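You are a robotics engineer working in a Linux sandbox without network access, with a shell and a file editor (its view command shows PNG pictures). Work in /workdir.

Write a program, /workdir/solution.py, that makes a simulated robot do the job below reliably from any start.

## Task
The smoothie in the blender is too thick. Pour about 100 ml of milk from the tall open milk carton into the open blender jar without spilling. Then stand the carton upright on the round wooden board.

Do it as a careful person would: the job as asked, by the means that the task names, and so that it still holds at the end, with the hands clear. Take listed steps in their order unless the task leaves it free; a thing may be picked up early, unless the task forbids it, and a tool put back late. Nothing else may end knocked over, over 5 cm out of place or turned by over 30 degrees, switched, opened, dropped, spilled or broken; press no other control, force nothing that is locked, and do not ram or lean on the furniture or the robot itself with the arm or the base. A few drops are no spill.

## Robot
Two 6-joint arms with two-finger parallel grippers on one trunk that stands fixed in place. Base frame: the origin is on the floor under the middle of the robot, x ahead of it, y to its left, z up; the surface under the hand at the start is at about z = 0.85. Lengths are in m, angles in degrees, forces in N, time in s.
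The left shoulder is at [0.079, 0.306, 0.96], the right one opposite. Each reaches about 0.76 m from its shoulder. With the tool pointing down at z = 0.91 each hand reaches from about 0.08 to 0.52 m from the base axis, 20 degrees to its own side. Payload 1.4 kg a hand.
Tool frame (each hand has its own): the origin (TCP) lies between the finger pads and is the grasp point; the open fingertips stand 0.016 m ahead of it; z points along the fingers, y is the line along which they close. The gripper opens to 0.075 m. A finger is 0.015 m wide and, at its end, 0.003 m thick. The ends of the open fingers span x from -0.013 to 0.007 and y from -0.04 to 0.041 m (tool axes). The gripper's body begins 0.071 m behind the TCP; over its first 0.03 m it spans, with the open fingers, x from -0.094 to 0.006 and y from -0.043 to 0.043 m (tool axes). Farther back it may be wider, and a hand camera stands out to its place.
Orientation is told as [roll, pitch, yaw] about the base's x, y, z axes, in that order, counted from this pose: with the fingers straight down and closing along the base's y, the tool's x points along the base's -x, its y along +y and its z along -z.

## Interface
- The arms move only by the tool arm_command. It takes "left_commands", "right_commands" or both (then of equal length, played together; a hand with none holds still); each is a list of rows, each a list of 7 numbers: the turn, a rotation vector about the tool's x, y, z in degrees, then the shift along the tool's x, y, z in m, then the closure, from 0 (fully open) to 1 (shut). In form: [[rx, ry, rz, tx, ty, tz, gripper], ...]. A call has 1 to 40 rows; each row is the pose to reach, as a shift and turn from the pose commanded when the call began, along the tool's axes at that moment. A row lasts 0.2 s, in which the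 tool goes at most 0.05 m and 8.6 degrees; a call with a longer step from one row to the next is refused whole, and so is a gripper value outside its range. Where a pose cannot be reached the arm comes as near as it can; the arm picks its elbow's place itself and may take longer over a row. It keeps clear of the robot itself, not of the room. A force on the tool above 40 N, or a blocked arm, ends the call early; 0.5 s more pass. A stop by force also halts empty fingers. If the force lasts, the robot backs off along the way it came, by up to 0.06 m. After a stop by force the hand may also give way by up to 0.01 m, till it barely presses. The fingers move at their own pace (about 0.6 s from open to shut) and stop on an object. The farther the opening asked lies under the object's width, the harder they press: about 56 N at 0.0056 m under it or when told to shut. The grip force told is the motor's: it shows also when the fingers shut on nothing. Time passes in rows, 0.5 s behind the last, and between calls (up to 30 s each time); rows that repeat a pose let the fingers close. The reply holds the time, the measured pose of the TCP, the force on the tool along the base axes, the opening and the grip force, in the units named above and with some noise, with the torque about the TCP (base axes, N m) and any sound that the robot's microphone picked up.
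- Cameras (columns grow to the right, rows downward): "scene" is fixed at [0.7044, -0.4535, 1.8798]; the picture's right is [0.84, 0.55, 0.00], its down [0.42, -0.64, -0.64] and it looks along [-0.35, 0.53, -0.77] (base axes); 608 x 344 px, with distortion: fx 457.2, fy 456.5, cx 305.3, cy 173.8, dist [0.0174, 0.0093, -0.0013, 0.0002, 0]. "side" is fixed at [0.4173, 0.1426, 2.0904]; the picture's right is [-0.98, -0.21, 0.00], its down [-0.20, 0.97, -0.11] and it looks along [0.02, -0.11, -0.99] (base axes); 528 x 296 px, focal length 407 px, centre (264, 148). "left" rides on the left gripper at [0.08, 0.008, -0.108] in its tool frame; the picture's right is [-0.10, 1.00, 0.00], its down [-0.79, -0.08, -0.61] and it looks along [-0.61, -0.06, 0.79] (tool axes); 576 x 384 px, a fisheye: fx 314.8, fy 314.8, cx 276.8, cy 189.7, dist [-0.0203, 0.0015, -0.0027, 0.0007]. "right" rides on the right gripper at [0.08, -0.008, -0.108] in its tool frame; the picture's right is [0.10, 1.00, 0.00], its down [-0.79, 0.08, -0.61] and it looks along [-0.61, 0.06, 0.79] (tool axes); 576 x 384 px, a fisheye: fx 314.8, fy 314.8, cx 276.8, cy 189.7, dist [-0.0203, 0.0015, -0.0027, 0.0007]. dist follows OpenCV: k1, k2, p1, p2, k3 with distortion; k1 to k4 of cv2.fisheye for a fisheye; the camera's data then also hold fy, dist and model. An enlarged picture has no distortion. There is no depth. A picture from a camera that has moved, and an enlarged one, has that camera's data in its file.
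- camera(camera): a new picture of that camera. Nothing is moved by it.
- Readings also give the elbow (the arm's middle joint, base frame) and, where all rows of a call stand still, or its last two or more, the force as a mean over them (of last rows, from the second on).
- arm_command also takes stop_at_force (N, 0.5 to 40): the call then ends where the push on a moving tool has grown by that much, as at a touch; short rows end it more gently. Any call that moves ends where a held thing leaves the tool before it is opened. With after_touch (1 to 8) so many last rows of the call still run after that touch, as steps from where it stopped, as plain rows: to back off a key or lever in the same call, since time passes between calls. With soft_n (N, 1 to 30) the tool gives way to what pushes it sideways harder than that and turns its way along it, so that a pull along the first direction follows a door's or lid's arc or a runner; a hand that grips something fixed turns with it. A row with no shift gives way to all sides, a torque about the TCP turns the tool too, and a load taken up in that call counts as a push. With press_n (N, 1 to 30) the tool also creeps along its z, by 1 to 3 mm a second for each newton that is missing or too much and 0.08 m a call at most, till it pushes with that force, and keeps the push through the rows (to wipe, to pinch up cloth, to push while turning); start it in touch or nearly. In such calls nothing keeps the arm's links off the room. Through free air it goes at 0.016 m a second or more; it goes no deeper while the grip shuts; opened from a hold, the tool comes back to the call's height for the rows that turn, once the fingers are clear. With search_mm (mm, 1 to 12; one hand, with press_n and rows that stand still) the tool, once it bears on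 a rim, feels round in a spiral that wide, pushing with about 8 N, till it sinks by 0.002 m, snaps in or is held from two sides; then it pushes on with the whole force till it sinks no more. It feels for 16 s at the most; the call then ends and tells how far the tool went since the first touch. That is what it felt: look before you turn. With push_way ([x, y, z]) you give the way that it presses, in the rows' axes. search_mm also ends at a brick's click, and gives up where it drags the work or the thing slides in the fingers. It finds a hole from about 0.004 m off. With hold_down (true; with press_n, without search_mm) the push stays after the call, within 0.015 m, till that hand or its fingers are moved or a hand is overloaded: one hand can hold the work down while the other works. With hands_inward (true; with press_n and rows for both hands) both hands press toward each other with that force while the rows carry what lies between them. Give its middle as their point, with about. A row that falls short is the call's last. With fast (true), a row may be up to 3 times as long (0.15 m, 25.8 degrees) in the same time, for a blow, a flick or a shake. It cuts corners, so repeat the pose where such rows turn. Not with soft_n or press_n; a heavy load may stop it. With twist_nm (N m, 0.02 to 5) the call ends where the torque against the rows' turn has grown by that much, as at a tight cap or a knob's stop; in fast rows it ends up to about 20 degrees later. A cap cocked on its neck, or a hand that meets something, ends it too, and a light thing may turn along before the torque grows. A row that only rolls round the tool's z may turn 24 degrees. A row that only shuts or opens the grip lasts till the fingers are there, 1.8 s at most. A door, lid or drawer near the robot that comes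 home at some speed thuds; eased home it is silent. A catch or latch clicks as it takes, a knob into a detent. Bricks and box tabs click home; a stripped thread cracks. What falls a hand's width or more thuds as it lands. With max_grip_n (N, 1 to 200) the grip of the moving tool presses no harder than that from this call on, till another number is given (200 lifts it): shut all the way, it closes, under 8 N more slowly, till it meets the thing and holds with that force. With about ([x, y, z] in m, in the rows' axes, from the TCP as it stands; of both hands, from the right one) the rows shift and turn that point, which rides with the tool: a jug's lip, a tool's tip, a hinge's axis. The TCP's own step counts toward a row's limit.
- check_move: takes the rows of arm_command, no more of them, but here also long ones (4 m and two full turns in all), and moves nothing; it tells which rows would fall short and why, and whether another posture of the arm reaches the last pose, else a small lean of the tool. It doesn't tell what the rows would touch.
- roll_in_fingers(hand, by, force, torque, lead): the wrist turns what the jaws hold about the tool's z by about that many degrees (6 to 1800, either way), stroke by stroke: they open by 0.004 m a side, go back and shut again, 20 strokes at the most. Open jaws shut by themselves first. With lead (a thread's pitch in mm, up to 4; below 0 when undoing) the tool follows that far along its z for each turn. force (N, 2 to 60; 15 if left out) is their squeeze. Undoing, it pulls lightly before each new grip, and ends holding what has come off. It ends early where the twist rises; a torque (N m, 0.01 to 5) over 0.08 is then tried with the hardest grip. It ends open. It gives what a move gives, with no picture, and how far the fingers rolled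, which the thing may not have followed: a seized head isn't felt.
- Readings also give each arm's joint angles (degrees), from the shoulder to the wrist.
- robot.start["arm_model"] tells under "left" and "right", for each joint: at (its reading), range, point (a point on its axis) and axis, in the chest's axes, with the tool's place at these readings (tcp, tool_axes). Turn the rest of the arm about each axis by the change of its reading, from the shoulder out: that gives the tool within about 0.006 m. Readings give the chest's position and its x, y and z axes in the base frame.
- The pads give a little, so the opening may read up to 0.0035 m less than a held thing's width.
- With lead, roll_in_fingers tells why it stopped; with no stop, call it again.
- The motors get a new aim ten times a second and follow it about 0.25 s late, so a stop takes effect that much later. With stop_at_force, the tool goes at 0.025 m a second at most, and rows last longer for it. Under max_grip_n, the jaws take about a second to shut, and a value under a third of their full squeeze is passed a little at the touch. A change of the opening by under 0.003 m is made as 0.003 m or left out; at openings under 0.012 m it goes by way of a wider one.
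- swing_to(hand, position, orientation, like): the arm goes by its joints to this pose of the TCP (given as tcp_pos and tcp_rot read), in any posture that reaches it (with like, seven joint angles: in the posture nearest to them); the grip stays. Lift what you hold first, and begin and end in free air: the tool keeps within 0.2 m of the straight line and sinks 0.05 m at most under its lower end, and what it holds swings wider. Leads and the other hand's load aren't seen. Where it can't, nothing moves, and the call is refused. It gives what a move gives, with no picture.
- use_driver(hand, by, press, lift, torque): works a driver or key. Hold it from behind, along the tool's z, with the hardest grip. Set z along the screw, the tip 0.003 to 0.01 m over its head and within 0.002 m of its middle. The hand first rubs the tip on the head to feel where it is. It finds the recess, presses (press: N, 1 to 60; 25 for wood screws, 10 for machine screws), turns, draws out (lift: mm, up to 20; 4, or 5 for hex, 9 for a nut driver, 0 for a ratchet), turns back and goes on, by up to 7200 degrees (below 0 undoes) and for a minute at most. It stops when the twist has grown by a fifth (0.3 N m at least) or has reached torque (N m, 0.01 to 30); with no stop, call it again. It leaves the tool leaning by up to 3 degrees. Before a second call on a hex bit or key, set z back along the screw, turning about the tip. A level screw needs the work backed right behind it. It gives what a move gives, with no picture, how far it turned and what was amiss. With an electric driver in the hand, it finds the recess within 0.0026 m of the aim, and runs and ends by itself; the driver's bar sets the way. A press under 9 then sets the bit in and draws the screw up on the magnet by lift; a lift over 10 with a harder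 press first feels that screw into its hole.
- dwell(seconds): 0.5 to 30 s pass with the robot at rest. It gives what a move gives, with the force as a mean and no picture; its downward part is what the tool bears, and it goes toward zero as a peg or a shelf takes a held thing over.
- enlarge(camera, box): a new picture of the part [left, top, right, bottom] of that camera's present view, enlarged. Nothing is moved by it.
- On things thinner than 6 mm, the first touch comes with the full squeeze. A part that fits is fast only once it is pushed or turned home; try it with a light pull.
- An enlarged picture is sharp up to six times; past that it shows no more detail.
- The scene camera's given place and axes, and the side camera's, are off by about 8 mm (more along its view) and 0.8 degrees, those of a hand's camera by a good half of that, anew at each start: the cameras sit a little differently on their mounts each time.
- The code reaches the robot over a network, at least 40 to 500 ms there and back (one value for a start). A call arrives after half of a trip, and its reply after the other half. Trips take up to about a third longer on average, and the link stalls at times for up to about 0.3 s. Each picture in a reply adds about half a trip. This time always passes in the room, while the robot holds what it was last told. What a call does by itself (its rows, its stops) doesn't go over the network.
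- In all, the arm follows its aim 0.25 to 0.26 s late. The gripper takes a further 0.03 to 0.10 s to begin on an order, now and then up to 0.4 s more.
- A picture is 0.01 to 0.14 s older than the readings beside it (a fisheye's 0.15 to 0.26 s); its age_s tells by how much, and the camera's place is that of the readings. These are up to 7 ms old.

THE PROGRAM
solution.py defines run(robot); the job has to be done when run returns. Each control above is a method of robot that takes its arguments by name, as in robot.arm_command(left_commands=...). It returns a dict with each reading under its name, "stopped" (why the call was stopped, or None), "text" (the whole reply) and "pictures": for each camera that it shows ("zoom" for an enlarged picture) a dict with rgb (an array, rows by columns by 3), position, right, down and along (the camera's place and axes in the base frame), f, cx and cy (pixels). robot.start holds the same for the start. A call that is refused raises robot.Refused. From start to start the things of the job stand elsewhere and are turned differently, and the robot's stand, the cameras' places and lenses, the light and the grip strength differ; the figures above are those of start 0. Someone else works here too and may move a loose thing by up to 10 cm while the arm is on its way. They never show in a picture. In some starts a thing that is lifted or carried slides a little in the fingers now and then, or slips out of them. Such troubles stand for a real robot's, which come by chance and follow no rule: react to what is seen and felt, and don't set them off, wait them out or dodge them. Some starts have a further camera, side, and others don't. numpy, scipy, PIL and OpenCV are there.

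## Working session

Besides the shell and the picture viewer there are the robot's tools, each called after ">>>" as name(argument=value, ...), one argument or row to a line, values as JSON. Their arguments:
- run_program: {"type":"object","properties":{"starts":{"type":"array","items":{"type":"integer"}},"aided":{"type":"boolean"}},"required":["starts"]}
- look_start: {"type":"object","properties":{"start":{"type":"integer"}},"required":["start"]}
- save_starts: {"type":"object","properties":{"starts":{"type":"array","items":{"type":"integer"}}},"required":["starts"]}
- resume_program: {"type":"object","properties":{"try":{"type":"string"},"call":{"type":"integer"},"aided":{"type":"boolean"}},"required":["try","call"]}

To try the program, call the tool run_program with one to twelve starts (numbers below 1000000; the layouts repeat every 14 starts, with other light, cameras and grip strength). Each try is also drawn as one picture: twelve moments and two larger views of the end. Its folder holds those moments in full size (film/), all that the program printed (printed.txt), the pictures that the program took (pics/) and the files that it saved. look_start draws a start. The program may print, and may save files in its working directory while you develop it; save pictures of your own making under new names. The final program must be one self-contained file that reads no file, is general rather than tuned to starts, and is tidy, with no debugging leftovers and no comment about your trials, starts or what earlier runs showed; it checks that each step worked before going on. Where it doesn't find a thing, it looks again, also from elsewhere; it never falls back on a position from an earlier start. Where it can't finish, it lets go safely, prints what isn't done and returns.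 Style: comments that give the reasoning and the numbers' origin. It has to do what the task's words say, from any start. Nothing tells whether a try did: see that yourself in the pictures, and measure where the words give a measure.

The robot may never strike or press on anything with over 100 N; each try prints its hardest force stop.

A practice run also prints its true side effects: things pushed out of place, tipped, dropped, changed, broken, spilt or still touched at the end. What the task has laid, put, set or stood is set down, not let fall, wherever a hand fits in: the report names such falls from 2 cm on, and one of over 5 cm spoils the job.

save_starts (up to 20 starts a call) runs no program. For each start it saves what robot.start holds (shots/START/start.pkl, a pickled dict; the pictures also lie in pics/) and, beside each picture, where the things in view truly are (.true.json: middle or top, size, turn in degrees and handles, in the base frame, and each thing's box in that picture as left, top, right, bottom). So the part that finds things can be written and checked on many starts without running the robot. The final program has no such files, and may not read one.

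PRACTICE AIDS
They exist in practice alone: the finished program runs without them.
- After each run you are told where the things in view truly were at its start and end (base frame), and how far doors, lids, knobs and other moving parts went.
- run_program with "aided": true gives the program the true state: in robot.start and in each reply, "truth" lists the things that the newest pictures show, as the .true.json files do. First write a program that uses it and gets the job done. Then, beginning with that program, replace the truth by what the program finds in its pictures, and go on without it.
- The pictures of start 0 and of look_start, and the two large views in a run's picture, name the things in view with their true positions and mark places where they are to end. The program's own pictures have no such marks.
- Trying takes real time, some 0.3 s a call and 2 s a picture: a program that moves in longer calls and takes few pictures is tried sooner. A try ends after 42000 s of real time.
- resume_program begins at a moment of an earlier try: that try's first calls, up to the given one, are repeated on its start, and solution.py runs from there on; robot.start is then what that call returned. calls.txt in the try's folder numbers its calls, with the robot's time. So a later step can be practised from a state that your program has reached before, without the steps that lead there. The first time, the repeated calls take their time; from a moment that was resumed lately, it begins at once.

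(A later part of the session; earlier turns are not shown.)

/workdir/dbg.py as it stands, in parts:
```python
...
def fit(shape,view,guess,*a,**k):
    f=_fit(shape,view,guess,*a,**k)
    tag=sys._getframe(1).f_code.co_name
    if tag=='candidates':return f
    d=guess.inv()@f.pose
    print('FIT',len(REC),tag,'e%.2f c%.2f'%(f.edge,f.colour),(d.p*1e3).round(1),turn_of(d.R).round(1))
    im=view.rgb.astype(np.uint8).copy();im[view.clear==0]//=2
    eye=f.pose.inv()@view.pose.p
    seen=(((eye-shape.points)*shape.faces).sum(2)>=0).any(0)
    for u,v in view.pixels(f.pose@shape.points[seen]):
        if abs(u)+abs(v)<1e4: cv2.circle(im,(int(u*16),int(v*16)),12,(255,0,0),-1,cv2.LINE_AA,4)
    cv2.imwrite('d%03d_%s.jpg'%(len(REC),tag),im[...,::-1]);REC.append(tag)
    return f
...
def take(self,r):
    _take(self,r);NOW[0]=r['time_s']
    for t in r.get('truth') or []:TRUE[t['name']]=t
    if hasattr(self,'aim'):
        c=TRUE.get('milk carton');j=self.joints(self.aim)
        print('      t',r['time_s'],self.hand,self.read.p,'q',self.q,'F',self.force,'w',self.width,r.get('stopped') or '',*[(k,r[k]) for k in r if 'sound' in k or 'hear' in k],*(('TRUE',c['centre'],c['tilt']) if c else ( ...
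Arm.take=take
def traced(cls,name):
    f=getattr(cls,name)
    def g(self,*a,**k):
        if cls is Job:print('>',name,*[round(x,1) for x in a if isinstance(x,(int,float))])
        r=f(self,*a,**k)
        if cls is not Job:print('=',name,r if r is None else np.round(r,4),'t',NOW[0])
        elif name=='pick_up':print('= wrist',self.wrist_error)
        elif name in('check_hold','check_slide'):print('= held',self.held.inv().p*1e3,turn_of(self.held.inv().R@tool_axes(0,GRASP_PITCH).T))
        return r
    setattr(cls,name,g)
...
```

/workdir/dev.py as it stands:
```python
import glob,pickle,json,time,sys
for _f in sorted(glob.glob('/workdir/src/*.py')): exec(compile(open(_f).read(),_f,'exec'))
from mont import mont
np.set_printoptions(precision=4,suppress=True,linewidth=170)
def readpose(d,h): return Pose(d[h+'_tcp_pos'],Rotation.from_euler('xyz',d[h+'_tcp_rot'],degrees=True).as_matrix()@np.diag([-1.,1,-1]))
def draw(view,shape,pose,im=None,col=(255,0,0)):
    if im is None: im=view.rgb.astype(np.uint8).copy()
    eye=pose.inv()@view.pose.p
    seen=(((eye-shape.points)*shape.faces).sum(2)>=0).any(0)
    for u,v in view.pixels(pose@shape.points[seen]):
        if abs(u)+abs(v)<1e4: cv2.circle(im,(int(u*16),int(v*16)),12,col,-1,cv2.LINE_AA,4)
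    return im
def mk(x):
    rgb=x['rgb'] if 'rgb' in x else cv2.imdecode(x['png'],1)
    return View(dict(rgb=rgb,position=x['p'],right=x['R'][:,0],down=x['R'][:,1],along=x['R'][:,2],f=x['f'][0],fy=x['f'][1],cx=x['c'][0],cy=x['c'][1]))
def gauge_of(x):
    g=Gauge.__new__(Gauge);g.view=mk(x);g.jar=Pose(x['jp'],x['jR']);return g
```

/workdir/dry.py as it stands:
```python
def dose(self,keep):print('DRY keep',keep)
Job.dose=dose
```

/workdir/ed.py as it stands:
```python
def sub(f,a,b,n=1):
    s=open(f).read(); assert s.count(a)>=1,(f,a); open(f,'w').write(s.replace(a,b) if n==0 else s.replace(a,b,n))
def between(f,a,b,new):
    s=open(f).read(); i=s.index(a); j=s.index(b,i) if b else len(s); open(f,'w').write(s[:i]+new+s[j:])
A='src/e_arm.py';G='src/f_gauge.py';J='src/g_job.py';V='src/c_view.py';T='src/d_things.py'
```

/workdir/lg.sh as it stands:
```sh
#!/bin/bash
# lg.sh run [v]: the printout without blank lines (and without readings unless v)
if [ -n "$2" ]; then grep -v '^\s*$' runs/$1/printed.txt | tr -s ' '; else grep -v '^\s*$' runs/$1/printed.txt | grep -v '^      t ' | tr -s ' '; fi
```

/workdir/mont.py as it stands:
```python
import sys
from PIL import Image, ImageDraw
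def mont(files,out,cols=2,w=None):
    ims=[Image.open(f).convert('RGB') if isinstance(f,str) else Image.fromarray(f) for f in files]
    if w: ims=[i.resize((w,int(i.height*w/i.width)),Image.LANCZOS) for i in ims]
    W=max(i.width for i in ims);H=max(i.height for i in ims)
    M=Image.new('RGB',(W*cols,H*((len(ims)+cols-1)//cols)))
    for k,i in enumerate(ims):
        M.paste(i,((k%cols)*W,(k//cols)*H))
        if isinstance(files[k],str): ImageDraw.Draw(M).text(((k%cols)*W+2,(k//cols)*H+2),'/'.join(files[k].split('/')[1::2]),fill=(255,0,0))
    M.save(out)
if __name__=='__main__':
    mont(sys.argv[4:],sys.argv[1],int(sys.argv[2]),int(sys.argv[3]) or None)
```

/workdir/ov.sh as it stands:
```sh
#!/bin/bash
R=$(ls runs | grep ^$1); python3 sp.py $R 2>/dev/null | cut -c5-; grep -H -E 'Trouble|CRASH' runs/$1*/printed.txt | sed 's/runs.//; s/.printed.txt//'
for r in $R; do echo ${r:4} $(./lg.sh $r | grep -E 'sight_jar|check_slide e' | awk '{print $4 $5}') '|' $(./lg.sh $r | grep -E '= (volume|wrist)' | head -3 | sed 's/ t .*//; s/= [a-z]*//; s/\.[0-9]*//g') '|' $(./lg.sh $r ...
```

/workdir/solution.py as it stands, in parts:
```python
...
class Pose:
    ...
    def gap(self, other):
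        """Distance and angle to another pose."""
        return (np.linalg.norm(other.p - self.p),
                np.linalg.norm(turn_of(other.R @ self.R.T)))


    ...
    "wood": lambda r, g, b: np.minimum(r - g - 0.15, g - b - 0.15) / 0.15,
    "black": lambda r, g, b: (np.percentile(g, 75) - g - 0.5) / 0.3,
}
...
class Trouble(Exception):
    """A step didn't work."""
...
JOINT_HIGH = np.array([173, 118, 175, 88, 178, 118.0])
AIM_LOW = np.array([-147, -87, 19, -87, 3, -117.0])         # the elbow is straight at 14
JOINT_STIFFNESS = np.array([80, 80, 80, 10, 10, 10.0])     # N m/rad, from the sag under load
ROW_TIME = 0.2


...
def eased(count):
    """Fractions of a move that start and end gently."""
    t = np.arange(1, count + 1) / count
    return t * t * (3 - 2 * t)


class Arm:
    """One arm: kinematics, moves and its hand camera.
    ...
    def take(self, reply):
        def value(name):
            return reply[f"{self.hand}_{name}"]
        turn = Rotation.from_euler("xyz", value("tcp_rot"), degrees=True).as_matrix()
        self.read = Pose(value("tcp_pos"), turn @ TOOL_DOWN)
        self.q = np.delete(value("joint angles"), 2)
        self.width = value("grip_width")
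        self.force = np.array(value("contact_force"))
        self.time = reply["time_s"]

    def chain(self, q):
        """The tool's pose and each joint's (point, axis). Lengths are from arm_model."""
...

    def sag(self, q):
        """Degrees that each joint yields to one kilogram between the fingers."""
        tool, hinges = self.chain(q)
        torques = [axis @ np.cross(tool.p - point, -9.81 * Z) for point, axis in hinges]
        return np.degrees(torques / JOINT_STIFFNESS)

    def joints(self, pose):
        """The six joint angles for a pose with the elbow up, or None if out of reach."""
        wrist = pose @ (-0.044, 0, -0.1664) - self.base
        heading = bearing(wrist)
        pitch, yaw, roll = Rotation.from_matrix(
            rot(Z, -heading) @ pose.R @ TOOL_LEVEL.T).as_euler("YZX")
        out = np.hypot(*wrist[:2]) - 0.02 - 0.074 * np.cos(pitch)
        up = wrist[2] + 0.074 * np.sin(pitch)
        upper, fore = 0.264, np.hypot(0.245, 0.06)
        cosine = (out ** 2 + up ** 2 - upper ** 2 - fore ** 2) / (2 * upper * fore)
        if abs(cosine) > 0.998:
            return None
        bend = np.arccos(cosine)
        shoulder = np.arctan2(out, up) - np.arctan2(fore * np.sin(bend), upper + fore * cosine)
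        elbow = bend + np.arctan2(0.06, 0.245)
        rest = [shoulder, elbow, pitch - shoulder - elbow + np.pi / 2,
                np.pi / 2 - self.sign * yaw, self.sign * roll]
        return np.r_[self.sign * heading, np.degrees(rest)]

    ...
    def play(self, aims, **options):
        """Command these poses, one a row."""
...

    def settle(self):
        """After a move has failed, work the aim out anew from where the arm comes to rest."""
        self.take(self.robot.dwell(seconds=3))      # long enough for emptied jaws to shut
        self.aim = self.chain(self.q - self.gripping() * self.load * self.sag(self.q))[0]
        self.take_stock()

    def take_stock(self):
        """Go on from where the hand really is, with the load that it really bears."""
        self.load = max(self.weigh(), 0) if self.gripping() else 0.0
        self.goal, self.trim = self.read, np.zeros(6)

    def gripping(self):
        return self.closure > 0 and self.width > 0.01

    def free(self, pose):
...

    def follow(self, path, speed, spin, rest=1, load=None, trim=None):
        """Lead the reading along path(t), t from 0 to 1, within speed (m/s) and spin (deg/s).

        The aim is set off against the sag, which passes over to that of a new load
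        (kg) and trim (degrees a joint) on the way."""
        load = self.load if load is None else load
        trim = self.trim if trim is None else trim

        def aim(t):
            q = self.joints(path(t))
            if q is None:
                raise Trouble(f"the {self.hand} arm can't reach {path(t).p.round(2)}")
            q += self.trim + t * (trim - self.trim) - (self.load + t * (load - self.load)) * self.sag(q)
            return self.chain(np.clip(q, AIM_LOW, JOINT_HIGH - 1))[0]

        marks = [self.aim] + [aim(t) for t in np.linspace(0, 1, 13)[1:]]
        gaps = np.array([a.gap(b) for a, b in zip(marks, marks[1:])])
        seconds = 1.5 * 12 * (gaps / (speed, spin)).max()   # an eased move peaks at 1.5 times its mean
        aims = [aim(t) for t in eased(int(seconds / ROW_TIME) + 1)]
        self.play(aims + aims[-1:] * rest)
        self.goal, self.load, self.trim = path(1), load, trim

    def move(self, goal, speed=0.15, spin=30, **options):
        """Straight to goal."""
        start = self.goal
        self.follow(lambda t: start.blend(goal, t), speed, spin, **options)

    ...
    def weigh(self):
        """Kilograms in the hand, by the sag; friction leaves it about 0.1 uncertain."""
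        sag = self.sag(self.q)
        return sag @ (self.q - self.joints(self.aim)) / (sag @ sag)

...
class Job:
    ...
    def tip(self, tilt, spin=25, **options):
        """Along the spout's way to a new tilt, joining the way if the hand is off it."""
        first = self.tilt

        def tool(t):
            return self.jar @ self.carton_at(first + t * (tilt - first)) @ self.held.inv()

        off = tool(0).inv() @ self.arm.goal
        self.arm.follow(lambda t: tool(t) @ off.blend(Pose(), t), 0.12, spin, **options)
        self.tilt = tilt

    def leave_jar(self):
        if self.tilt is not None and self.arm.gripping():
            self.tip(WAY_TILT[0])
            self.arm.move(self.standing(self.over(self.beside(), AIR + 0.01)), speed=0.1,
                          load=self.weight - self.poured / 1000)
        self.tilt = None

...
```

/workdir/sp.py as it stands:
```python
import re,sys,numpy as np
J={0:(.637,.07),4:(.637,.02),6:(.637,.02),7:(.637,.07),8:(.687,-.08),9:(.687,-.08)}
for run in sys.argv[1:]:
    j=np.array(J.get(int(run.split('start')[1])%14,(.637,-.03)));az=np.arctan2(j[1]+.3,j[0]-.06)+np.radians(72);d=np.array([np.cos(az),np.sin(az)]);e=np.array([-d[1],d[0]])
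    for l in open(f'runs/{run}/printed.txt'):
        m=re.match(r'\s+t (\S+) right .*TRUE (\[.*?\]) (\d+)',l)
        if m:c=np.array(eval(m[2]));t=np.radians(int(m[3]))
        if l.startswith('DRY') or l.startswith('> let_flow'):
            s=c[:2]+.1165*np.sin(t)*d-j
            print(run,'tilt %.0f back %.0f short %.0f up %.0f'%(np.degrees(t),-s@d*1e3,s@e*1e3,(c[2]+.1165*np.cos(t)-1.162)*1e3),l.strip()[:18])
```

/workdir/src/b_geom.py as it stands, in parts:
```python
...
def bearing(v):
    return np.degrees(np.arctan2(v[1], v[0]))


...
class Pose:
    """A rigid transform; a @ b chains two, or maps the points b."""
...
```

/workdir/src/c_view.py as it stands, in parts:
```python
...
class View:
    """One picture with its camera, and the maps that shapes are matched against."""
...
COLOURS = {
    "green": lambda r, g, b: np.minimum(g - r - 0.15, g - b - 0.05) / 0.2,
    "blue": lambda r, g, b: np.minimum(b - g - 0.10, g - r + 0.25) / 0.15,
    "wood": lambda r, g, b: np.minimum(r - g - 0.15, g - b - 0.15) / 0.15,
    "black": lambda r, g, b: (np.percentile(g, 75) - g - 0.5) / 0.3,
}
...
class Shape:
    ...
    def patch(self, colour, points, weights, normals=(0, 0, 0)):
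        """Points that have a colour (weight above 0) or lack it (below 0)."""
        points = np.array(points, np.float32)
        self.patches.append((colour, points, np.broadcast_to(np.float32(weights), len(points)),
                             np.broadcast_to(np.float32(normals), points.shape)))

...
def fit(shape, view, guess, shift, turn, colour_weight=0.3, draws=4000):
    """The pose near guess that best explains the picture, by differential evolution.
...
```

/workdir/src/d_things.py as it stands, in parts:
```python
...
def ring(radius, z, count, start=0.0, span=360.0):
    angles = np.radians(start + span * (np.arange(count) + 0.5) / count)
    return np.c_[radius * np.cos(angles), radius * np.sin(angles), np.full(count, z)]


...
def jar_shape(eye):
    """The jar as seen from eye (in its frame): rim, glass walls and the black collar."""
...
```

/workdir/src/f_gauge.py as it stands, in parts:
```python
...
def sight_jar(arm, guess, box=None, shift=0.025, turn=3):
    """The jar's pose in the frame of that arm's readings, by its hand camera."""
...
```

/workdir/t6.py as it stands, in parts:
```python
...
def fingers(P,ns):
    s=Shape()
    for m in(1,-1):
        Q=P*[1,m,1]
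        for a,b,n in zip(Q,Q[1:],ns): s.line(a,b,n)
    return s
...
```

```bash
cd /workdir && ./lg.sh 018_start36 | cut -c1-400
```

```text
q4 near [ 2.2 2.6 12.8]90/17.2 [ 2.2 2.6 12.8]90/17.2 [ 2.2 2.6 13. ]91/17.5 [ 2.3 2.6 12.6]90/17.1 [ 2.3 2.6 12.9]91/17.4
q2q3 far [ 3.8 3.6 12.6]124/19.8 [ 4.1 3.7 12.5]127/20.1 [ 4.4 3.6 12.4]129/20.2 [ 4.6 3.6 12.4]133/20.5 [ 4.9 3.6 12.5]136/20.8 !! at most [ 5.2 3.8 12.5] 141 21.3 d): the arm was blocked; the c
then q4 [ 3.7 3.2 10.8]110/17.5 [ 3.6 3.2 11. ]110/17.7 [ 3.7 3.2 11.2]111/17.9 [ 3.7 3.2 10.9]110/17.6 [ 3.7 3.2 11.1]111/17.9
q2q3 near [ 3.2 4.6 11.4]108/18.8 [ 3.2 4.5 11.5]108/18.7 [ 3.3 4.6 11.3]109/18.7 [ 3.1 4.3 11.4]106/18.5 [ 3.2 4.4 11.5]108/18.7
then q4 [ 3. 4.1 12.2]106/18.8 [ 3. 4.1 12.4]107/19.0 [ 2.9 4. 12.6]107/19.1 [ 3. 4. 12.4]107/19.0 [ 2.9 4. 12.6]107/19.2
all far soft [ 3.4 4.1 12.1]123/19.5 [ 3.7 4.4 12.2]127/19.9 [ 4. 4.4 12.2]132/20.5 [ 4.3 4.3 12.3]134/20.7 [ 4.6 4.5 12.1]138/21.0 !! at most [ 4.9 4.8 12.4] 145 21.8 d): the arm was blocked; the c
all far fast [ 3.7 4. 11.9]124/19.4 [ 4. 4.3 11.7]128/19.7 [ 4.2 4.4 12. ]133/20.5 [ 4.5 4.5 11.4]135/20.2 [ 4.8 4.5 11.5]139/20.7 !! at most [ 5.1 4.8 11.8] 145 21.4 d): the arm was blocked; the c
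```

```bash
cd /workdir && python3 - <<'E'
from ed import *
sub(A,"ROW_TIME = 0.2\n","JOINT_FRICTION = np.array([0, 1.1, 0.9, 0.9, 0, 0])        # degrees of lag, loaded and far out\nROW_TIME = 0.2\n")
sub(A,'''        self.force = np.array(value("contact_force"))
''','''        self.wrench = np.array([value("contact_force"), value("torque")])
''')
between(A,"    def sag(self, q):","    def joints(",'''    def sag(self, q, force=-9.81 * Z, torque=0):
        """Degrees that each joint yields to a load on the tool; by default, one kilogram."""
        tool, hinges = self.chain(q)
        torques = [axis @ (np.cross(tool.p - point, force) + torque) for point, axis in hinges]
        return np.degrees(torques / JOINT_STIFFNESS)

''')
between(A,"    def settle(self):","    def gripping(",'''    def settle(self):
        """After a move has failed, work the aim out anew from the motors' pull at rest."""
        self.take(self.robot.dwell(seconds=3))      # long enough for emptied jaws to shut
        self.take(self.robot.dwell(seconds=2))
        self.aim = self.chain(self.q - self.sag(self.q, *self.wrench))[0]
        self.take_stock()

    def take_stock(self):
        """Go on from where the hand really is, with the load that it really bears."""
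        self.goal = self.read
        self.load = np.clip(self.weigh(), 0, 1.1) if self.gripping() else 0.0
        self.trim = self.joints(self.aim) - self.q + self.load * self.sag(self.q)

''')
between(A,"    def follow(self","    def move(",'''    def follow(self, path, speed, spin, rest=1, load=None, trim=None, firmly=False):
        """Lead the reading along path(t), t from 0 to 1, within speed (m/s) and spin (deg/s).

        The aim is set off against the sag, which passes over to that of a new load
        (kg) and trim (degrees a joint) on the way.

        Far out, friction holds the hand back by up to 35 mm. On top of a full carton's
        sag that can pass the 0.14 m at which a call ends as blocked, and the arm then
        drops. So firmly, each joint is pushed the way it goes, and relieved at the end."""
        load = self.load if load is None else load
        trim = JOINT_FRICTION / 2 if firmly else self.trim if trim is None else trim

        def joints(t):
            q = self.joints(path(t))
            if q is None:
                raise Trouble(f"the {self.hand} arm can't reach {path(t).p.round(2)}")
            return q

        def aim(t, push=None):
            q = joints(t)
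            q -= (self.load + t * (load - self.load)) * self.sag(q)
            q += self.trim + t * (trim - self.trim) if push is None else push
            return self.chain(np.clip(q, AIM_LOW, JOINT_HIGH - 1))[0]

        marks = [self.aim] + [aim(t) for t in np.linspace(0, 1, 13)[1:]]
        gaps = np.array([a.gap(b) for a, b in zip(marks, marks[1:])])
        seconds = 1.5 * 12 * (gaps / (speed, spin)).max()   # an eased move peaks at 1.5 times its mean
        aims, push, last = [], self.trim, self.q
        for t in [*eased(int(seconds / ROW_TIME) + 1)] + [1] * rest:
            push = np.clip(push + 1.5 * (joints(t) - last), -JOINT_FRICTION, JOINT_FRICTION)
            last = joints(t)
            aims.append(aim(t, push if firmly else None))
        self.play(aims + [aim(1)] * firmly)
        self.goal, self.load, self.trim = path(1), load, trim

''')
sub(J,"0.12, spin, **options)","0.12, spin,\n                        firmly=True, **options)")
sub(J,"load=self.weight - self.poured / 1000)","load=self.weight - self.poured / 1000, trim=np.zeros(6))")
s=open('dbg.py').read()
s=s.replace("'F',self.force,'w'","'lag %.0f'%(self.aim.gap(self.read)[0]*1e3),'F',self.wrench[0],'w'")
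s=s.replace("def traced(","""_fo=Arm.follow
def fo(self,*a,**k):
    _fo(self,*a,**k)
    if self.hand=='right':print('      t LAG',int(k.get('firmly',0)),'%.2f %.0f'%(self.load,self.aim.gap(self.read)[0]*1e3),'err',((self.read.p-self.goal.p)*1e3).round(),(self.q-self.joints(self.goal))[1:4].round(1),'est',(self.q-self.sag(self.q,*self.wrench)-self.joints(self.aim)).round(1))
Arm.follow=fo
def traced(""").replace("'lag %.0f'%(self.aim.gap(self.read)[0]*1e3),'F'","'F'")
open('dbg.py','w').write(s)
E
grep -n "\.force" src/*.py; cat src/*.py dbg.py dry.py > solution.py
```

```text
(no output)
```

>>> run_program(
  starts=[36,24,6],
  aided=true,
)

```text
start 36: the program ran to its end; ended at 147 s after 84 calls; force stops 0; side effects: none; picture: runs/019_start36/film.png
truly, at the start (base frame, m): milk carton middle [0.424, -0.218, 0.966], turned -112.0 degrees; blender jar middle [0.687, -0.08, 1.068], turned -90.0 degrees; round wooden board middle [0.432, 0.184, 0.865], turned 178.0 degrees; blender speed dial middle [0.617, -0.129, 0.89], turned to 0.0 degrees (shut 0.0, open 100.0); blender base middle [0.688, -0.081, 0.919], turned -90.0 degrees; tall glass middle [0.64, 0.33, 0.918], turned -90.0 degrees; top drawer middle [0.558, 0.5, 0.728], slid to 0.0 (shut 0.0, open 0.475); plastic milk jug middle [0.661, 0.205, 0.925], turned 120.0 degrees; blender cord middle [0.698, -0.632, 0.863]; microwave door middle [0.851, -0.481, 0.984], turned to 0.0 degrees (shut 0.0, open 100.0); lid middle [0.87, -0.12, 0.855], turned -90.0 degrees; spoon middle [0.67, 0.43, 0.859], turned 4.0 degrees; second drawer middle [0.558, 0.5, 0.596], slid to 0.0 (shut 0.0, open 0.475); right cupboard door middle [0.359, -0.399, 0.481], turned to 0.0 degrees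 (shut 0.0, open 108.0)
truly, at the end (base frame, m): milk carton middle [0.456, 0.199, 0.996], turned -39.0 degrees; blender jar middle [0.687, -0.08, 1.068], turned -90.0 degrees; round wooden board middle [0.432, 0.184, 0.865], turned 178.0 degrees
truly, parts that move: blender speed dial turns from 0 (shut) to 100 (open) degrees: 0 at the start, 0 to 0 on the way, 0 at the end; top drawer slides from 0 (shut) to 475 (open) mm: 0 at the start, 0 to 0 on the way, 0 at the end; microwave door turns from 0 (shut) to 100 (open) degrees: 0 at the start, 0 to 0 on the way, 0 at the end; second drawer slides from 0 (shut) to 475 (open) mm: 0 at the start, 0 to 0 on the way, 0 at the end; right cupboard door turns from 0 (shut) to 108 (open) degrees: 0 at the start, 0 to 0 on the way, 0 at the end; pulse button slides from 0 (shut) to 3 (open) mm: -0 at the start, -0 to -0 on the way, -0 at the end; food processor dial turns from 0 (shut) to 60 (open) degrees: 0 at the start, 0 to 0 on the way, 0 at the end

start 24: the program ran to its end; ended at 145 s after 89 calls; force stops 0; side effects: none; picture: runs/019_start24/film.png
truly, at the start (base frame, m): milk carton middle [0.496, -0.085, 0.966], turned 83.0 degrees; blender jar middle [0.637, -0.03, 1.068], turned -90.0 degrees; round wooden board middle [0.382, 0.195, 0.865], turned 92.0 degrees; tall glass middle [0.59, 0.38, 0.918], turned -90.0 degrees; top drawer middle [0.508, 0.55, 0.728], slid to 0.0 (shut 0.0, open 0.475); blender speed dial middle [0.567, -0.079, 0.89], turned to 0.0 degrees (shut 0.0, open 100.0); spoon middle [0.62, 0.48, 0.859], turned 4.0 degrees; plastic milk jug middle [0.611, 0.255, 0.925], turned 120.0 degrees; tall glass middle [0.71, 0.35, 0.918], turned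 -90.0 degrees; kitchen scale tare button middle [0.577, 0.681, 0.869], slid to -0.0 (shut 0.0, open 0.002); second drawer middle [0.508, 0.55, 0.596], slid to 0.0 (shut 0.0, open 0.475); blender base middle [0.638, -0.031, 0.919], turned -90.0 degrees; blender cord middle [0.648, -0.582, 0.863]; right cupboard door middle [0.309, -0.349, 0.481], turned to 0.0 degrees (shut 0.0, open 108.0); frozen banana chunk middle [0.785, 0.534, 0.865], turned -15.0 degrees; tall glass middle [0.78, 0.255, 0.918], turned -90.0 degrees
truly, at the end (base frame, m): milk carton middle [0.4, 0.177, 0.996], turned 146.0 degrees; blender jar middle [0.637, -0.03, 1.068], turned -90.0 degrees; round wooden board middle [0.382, 0.195, 0.865], turned 92.0 degrees; tall glass middle [0.59, 0.38, 0.918], turned -90.0 degrees
truly, parts that move: top drawer slides from 0 (shut) to 475 (open) mm: 0 at the start, 0 to 0 on the way, 0 at the end; blender speed dial turns from 0 (shut) to 100 (open) degrees: 0 at the start, 0 to 0 on the way, 0 at the end; kitchen scale tare button slides from 0 (shut) to 2 (open) mm: -0 at the start, -0 to -0 on the way, -0 at the end; second drawer slides from 0 (shut) to 475 (open) mm: 0 at the start, 0 to 0 on the way, 0 at the end; right cupboard door turns from 0 (shut) to 108 (open) degrees: 0 at the start, 0 to 0 on the way, 0 at the end; microwave door turns from 0 (shut) to 100 (open) degrees: 0 at the start, 0 to 0 on the way, 0 at the end; food processor dial turns from 0 (shut) to 60 (open) degrees: 0 at the start, 0 to 0 on the way, 0 at the end; pulse button slides from 0 (shut) to 3 (open) mm: -0 at the start, -0 to -0 on the way, -0 at the end

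start 6: the program ran to its end; ended at 201 s after 127 calls; force stops 0; side effects: none; picture: runs/019_start6/film.png
truly, at the start (base frame, m): milk carton middle [0.505, -0.264, 0.966], turned -113.0 degrees; blender jar middle [0.637, 0.02, 1.068], turned -90.0 degrees; round wooden board middle [0.41, 0.2, 0.865], turned -90.0 degrees; tall glass middle [0.59, 0.43, 0.918], turned -90.0 degrees; plastic milk jug middle [0.611, 0.305, 0.925], turned 120.0 degrees; top drawer middle [0.508, 0.6, 0.728], slid to 0.0 (shut 0.0, open 0.475); spoon middle [0.62, 0.53, 0.859], turned 4.0 degrees; tall glass middle [0.71, 0.4, 0.918], turned -90.0 degrees; second drawer middle [0.508, 0.6, 0.596], slid to 0.0 (shut 0.0, open 0.475); blender speed dial middle [0.567, -0.029, 0.89], turned to 0.0 degrees (shut 0.0, open 100.0); kitchen scale tare button middle [0.577, 0.731, 0.869], slid to -0.0 (shut 0.0, open 0.002); right cupboard door middle [0.309, -0.299, 0.481], turned to 0.0 degrees (shut 0.0, open 108.0); tall glass middle [0.78, 0.305, 0.918], turned -90.0 degrees; blender cord middle [0.648, -0.532, 0.863]; frozen banana chunk middle [0.785, 0.584, 0.865], turned -15.0 degrees; frozen banana chunk middle [0.804, 0.549, 0.868], turned -140.0 degrees
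truly, at the end (base frame, m): milk carton middle [0.408, 0.195, 0.996], turned -37.0 degrees; blender jar middle [0.637, 0.019, 1.068], turned -90.0 degrees; round wooden board middle [0.41, 0.2, 0.865], turned -90.0 degrees; tall glass middle [0.59, 0.43, 0.918], turned -90.0 degrees
truly, parts that move: top drawer slides from 0 (shut) to 475 (open) mm: 0 at the start, 0 to 0 on the way, 0 at the end; second drawer slides from 0 (shut) to 475 (open) mm: 0 at the start, 0 to 0 on the way, 0 at the end; blender speed dial turns from 0 (shut) to 100 (open) degrees: 0 at the start, 0 to 0 on the way, 0 at the end; kitchen scale tare button slides from 0 (shut) to 2 (open) mm: -0 at the start, -0 to -0 on the way, -0 at the end; right cupboard door turns from 0 (shut) to 108 (open) degrees: 0 at the start, 0 to 0 on the way, 0 at the end; microwave door turns from 0 (shut) to 100 (open) degrees: 0 at the start, 0 to 0 on the way, 0 at the end; microwave timer dial turns from 0 (shut) to 300 (open) degrees: 0 at the start, 0 to 0 on the way, 0 at the end; microwave power dial turns from 0 (shut) to 180 (open) degrees: 180 at the start, 180 to 180 on the way, 180 at the end
```

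```bash
cd /workdir && ./ov.sh 019; for r in 36 24 6; do ./lg.sh 019_start$r v | grep -E 'LAG 1|= spout' | cut -c1-110; ./lg.sh 019_start$r v | grep 'LAG 0' | sed -n '8p;16p;32p'; done
```

```text
start24 tilt 61 back 36 short -4 up 112 DRY keep 724.73759
start36 tilt 59 back 22 short 8 up 103 DRY keep 854.28486
start6 tilt 60 back 16 short 13 up 103 DRY keep 854.28486
019_start24:Trouble: the right camera doesn't see the jar where it was.
019_start24:Trouble: the right camera doesn't see the jar where it was.
019_start6:Trouble: the carton has slid down onto the table.
start24 e0.32c1.72 e0.31c1.70 e0.40c1.31 e0.59c1.83 e0.50c1.83 e0.50c1.00 e0.39c1.00 | 357 357 [ 2 -3] | 69 67 69 65 61 66 73 73 69 67 66 63 -6
start36 e0.63c1.89 e0.58c1.90 e0.51c1.85 e0.50c1.00 e0.53c1.00 | 351 351 [4 1] | 86 88 85 90 94 89 90 87 85 86 81 80 -7
start6 e0.62c1.83 e0.56c1.78 e0.50c1.85 e0.61c1.81 e0.56c1.75 e0.49c1.85 e0.39c1.00 e0.40c0.68 | 351 351 [-6 -2] | 91 91 18 18 -9 89 85 85 87 86 89 84 85 81 83 -4
 t LAG 1 0.87 92 err [ 1. 1. -3.] [ 0.1 -0.1 0.5] est [-0.4 0.4 0.8 7.1 2.8 0.5]
= spout_miss [ 0.029 0.018 -0.007] t 75.3
 t LAG 1 0.87 95 err [ 2. 3. -8.] [0.4 0.3 0.2] est [ 0.2 -0.1 -0.4 -1.4 -1.1 -0.4]
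= spout_miss [ 0.005 0.002 -0.004] t 77.7
 t LAG 1 0.87 85 err [ 2. 1. -5.] [0.2 0.3 0.3] est [-0.5 0.3 1.2 6.4 4.8 0.9]
= spout_miss [ 0.001 0.001 -0. ] t 80.6
 t LAG 1 0.87 95 err [ 1. 1. -8.] [0.4 0.3 0.5] est [ 0.3 -0.3 -0.6 -2.3 -1.4 -0.7]
 t LAG 0 0.00 3 err [-0. -2. 3.] [-0.6 0.5 -1.2] est [-0.4 0.2 0.3 1.6 0.5 -0.4]
 t LAG 0 0.87 66 err [ 1. 2. -8.] [ 1.4 0.2 -0.4] est [ 0.3 0.7 0.4 -2.1 -1.4 0.8]
 t LAG 0 0.87 102 err [ 2. -1. 9.] [-0.7 -0.5 0.3] est [-0.1 0.4 0.4 3.8 -0. -0.1]
 t LAG 1 0.68 67 err [ 1. 0. -2.] [ 0.1 0.1 -0. ] est [ 0.2 -1. -1.3 -4.2 -2.4 0.3]
= spout_miss [ 0.005 -0.004 -0.023] t 86.4
 t LAG 1 0.68 67 err [ 1. -1. -3.] [ 0.1 0.3 -0.4] est [-0.3 0. 0.5 2.3 0.6 0.3]
= spout_miss [ 0. -0.002 -0.005] t 88.5
 t LAG 1 0.68 58 err [ 2. -1. 1.] [ 0.2 -0.3 -0.4] est [-0.9 0.6 0.8 6.8 5.1 0.4]
= spout_miss [-0.002 -0.001 0.002] t 91.1
 t LAG 1 0.68 68 err [-1. 1. -4.] [-0.2 0.7 0.2] est [-0.4 -0.2 1.1 3.6 1.9 -0.1]
 t LAG 0 0.00 3 err [-3. -0. -1.] [-0.6 0.9 -0.2] est [-0.3 -1.5 -0.5 -8.9 0.3 -0.5]
 t LAG 0 0.80 71 err [ 3. 1. -3.] [ 0.9 -0.1 -1.1] est [ 0.1 -0.2 -0.1 -3.5 0.4 0.1]
 t LAG 0 0.68 71 err [ 1. -1. 10.] [-0.8 -0.7 0.9] est [-0.2 0.4 0.5 5.3 0. 0. ]
 t LAG 1 0.88 86 err [-1. -1. -0.] [-0.2 -0. 0.5] est [-0.3 0.4 0.7 4.9 1.5 0.7]
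= spout_miss [-0.004 -0.01 -0.025] t 143.6
 t LAG 1 0.88 87 err [-1. -1. -2.] [-0.3 0.9 -0.4] est [-0.1 -0.5 1.2 3.1 1.5 0.4]
= spout_miss [-0.001 -0.001 -0.002] t 145.7
 t LAG 1 0.88 77 err [-1. -2. 2.] [-0.4 -0.2 0.8] est [ 0.9 -0.5 -1.2 -5.1 -7.4 -0.2]
= spout_miss [-0.005 -0.004 0.001] t 148.3
 t LAG 1 0.88 86 err [-1. -3. -1.] [-0. 0.1 0.2] est [-0.4 -0.2 0.3 3.1 2.5 0.2]
 t LAG 0 0.00 3 err [-0. -1. -1.] [ 0.4 0.3 -1. ] est [-0.1 0.7 0.2 2. 0.2 0.3]
 t LAG 0 0.92 76 err [ 0. -0. -7.] [ 1. 0.3 -0.7] est [-0. 0.3 -0. -2.2 0.9 -0.1]
 t LAG 0 0.00 3 err [1. 2. 1.] [ 0.1 -0.4 0.3] est [ 0.1 0.2 0.3 3.8 -0.4 0.4]
```

```bash
cd /workdir && python3 - <<'E'
from ed import *
sub(A,'''        self.wrench = np.array([value("contact_force"), value("torque")])
''','')
between(A,"    def sag(self, q,","    def joints(",'''    def sag(self, q):
        """Degrees that each joint yields to one kilogram between the fingers."""
        tool, hinges = self.chain(q)
        torques = [axis @ np.cross(tool.p - point, -9.81 * Z) for point, axis in hinges]
        return np.degrees(torques / JOINT_STIFFNESS)

''')
between(A,"    def settle(self):","    def take_stock(",'''    def settle(self):
        """After a move has failed, work the aim out anew from where the arm comes to rest."""
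        self.take(self.robot.dwell(seconds=3))      # long enough for emptied jaws to shut
        self.aim = self.chain(self.q - self.gripping() * self.load * self.sag(self.q))[0]
        self.take_stock()

''')
sub('dbg.py',"self.wrench[0]","r[self.hand+'_contact_force']")
import cv2,numpy as np,glob
fs=sorted(glob.glob('runs/019_start24/*sight_jar.jpg'))[:3:2]+['runs/014_start26/d002_sight_jar.jpg','runs/014_start25/d002_sight_jar.jpg']
ims=[cv2.resize(cv2.imread(f)[0:240,160:400],None,fx=1.5,fy=1.5,interpolation=cv2.INTER_CUBIC) for f in fs]
cv2.imwrite('pics/m.png',np.hstack(ims))
E
./lg.sh 019_start24 | head -12
```

```text
FIT 0 calibrate e0.72 c0.00 [-1.7 -0. -0.7] [-0. -0.1 0.2]
FIT 1 calibrate e0.73 c0.00 [-3.6 0.3 3.4] [ 0.1 0.3 -0. ]
CAND carton [608 344] [ 0.505 -0.096] e0.42 c0.76 | [0.306 0.352] e0.37 c0.00 | [ 0.306 -0.087] e0.33 c0.00
CAND carton [608 344] [ 0.504 -0.097] e0.41 c0.81 | [0.307 0.356] e0.41 c0.00 | [0.308 0.508] e0.38 c0.00
CAND jar [608 344] [ 0.645 -0.041] e0.55 c0.52 | [0.742 0.354] e0.18 c0.25 | [ 0.485 -0.165] e0.14 c0.26
> survey
FIT 2 sight_jar e0.32 c1.72 [30.5 24.4 1.2] [0.2 5.2 0. ]
Trouble: the right camera doesn't see the jar where it was.
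> recover
> leave_jar
> let_go
CAND carton [608 344] [ 0.504 -0.097] e0.44 c0.76 | [0.307 0.354] e0.41 c0.00 | [0.308 0.509] e0.38 c0.00
```

View /workdir/pics/m.png

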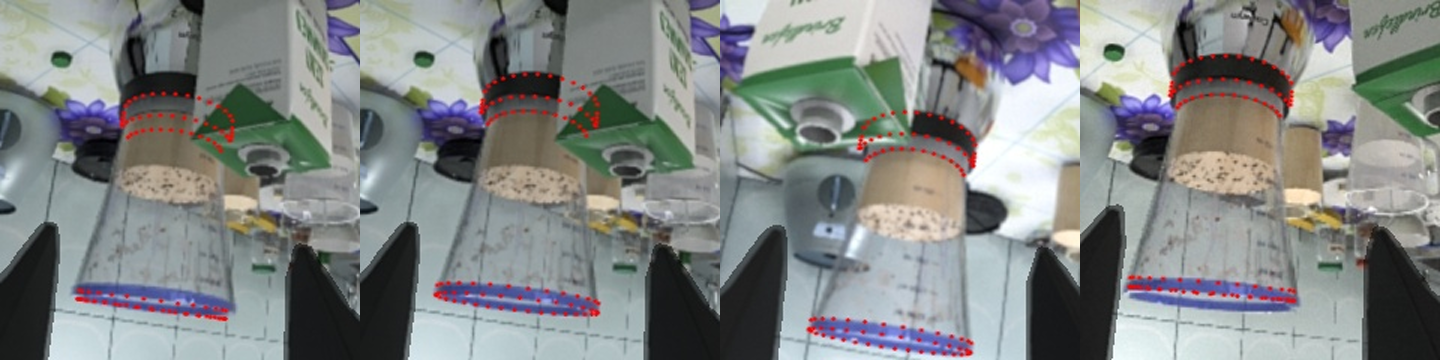

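```bash
cd /workdir && cat > t16.py <<'E'
exec(open('dev.py').read())
JJ={0:(.637,.07),4:(.637,.02),6:(.637,.02),7:(.637,.07),8:(.687,-.08),9:(.687,-.08)}
COLOURS['black']=lambda r,g,b:(np.percentile(g,75)-g-0.3)/1.2
def load(f):
    d=json.load(open(f));d['rgb']=cv2.imread(f[:-4]+'png')[...,::-1];return View(d)
def shp(eye,walls):
    s=jar_shape(eye);front=bearing(eye)
    s.patch('black',np.vstack([ring(r,z,8,front-60,120) for r,z in((.055,-.176),(.055,-.188),(.047,-.163),(.045,-.15))]),[1]*16+[-1]*16)
    return s
rng=np.random.default_rng(1)
for run in sorted(glob.glob('runs/014*'))+['runs/013_start2','runs/019_start24','runs/019_start6']:
    jp=np.r_[JJ.get(int(run.split('start')[1])%14,(.637,-.03)),1.162];out=[]
    for hand in('right','left'):
        v=load(sorted(glob.glob(f'{run}/pics/*{hand}.json'))[1])
        gs=[Pose(jp+rng.normal(size=3)*[.012,.012,0]) for _ in range(8)]
        fs=[fit(shp(v.pose.p-g.p,0),v,g,.025,(3,3,0),draws=12000) for g in gs]
        b=max(fs,key=lambda f:f.edge+.3*f.colour)
        out.append('e%.2f c%.2f '%(b.edge,b.colour)+' '.join('%2.0f'%(f.pose.gap(b.pose)[0]*1e3) for f in fs))
    print(run[9:].ljust(8),' | '.join(out),flush=True)
E
export OMP_NUM_THREADS=1; python3 t16.py
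```

```text
start21  e0.63 c1.77  0  0  0  0  1  0  1  0 | e0.58 c1.69  0  1  1  1  1  1  1  1
start24  e0.45 c1.34  1  0  0  7  2  0 14  0 | e0.60 c1.75  1  1  1  1  0  0  0  0
start25  e0.64 c1.80  0  0  0  0  1  0  0  1 | e0.60 c1.76  0  0  1  0  0  0  0  0
start26  e0.51 c1.49  0  0  1  0  1  2  0  1 | e0.60 c1.76  1  1  1  1  1  0  1  1
start28  e0.67 c1.77  0  0  1  0  1  1  1  1 | e0.57 c1.79  1  2  1  0  0  2  2  2
start31  e0.65 c1.80  0  1  0  0  0  0  0  0 | e0.53 c1.63  0  1  0  1  1  0  0  0
start36  e0.63 c1.82  1  1 13  0  1  1 13  8 | e0.58 c1.79  0  1  1  0  1  1  0  1
start2   e0.62 c1.81  1  0  0  0  1  1  0  1 | e0.53 c1.84  2  2  0  1  2  0  2  2
start24  e0.43 c1.36 12  9 10 10 11  8  0 11 | e0.59 c1.74  0  0  1  0  0  0  0  0
start6   e0.63 c1.75  1  0  1  0  1  0  0  0 | e0.57 c1.68  0  0  0  1  1  1  1  1
```

```bash
cd /workdir && python3 - <<'E'
from ed import *
sub(V,"- g - 0.5) / 0.3,","- g - 0.3) / 1.2,")
E
cat src/*.py dbg.py > solution.py; python3 -c "import solution"
```

```text
(no output)
```

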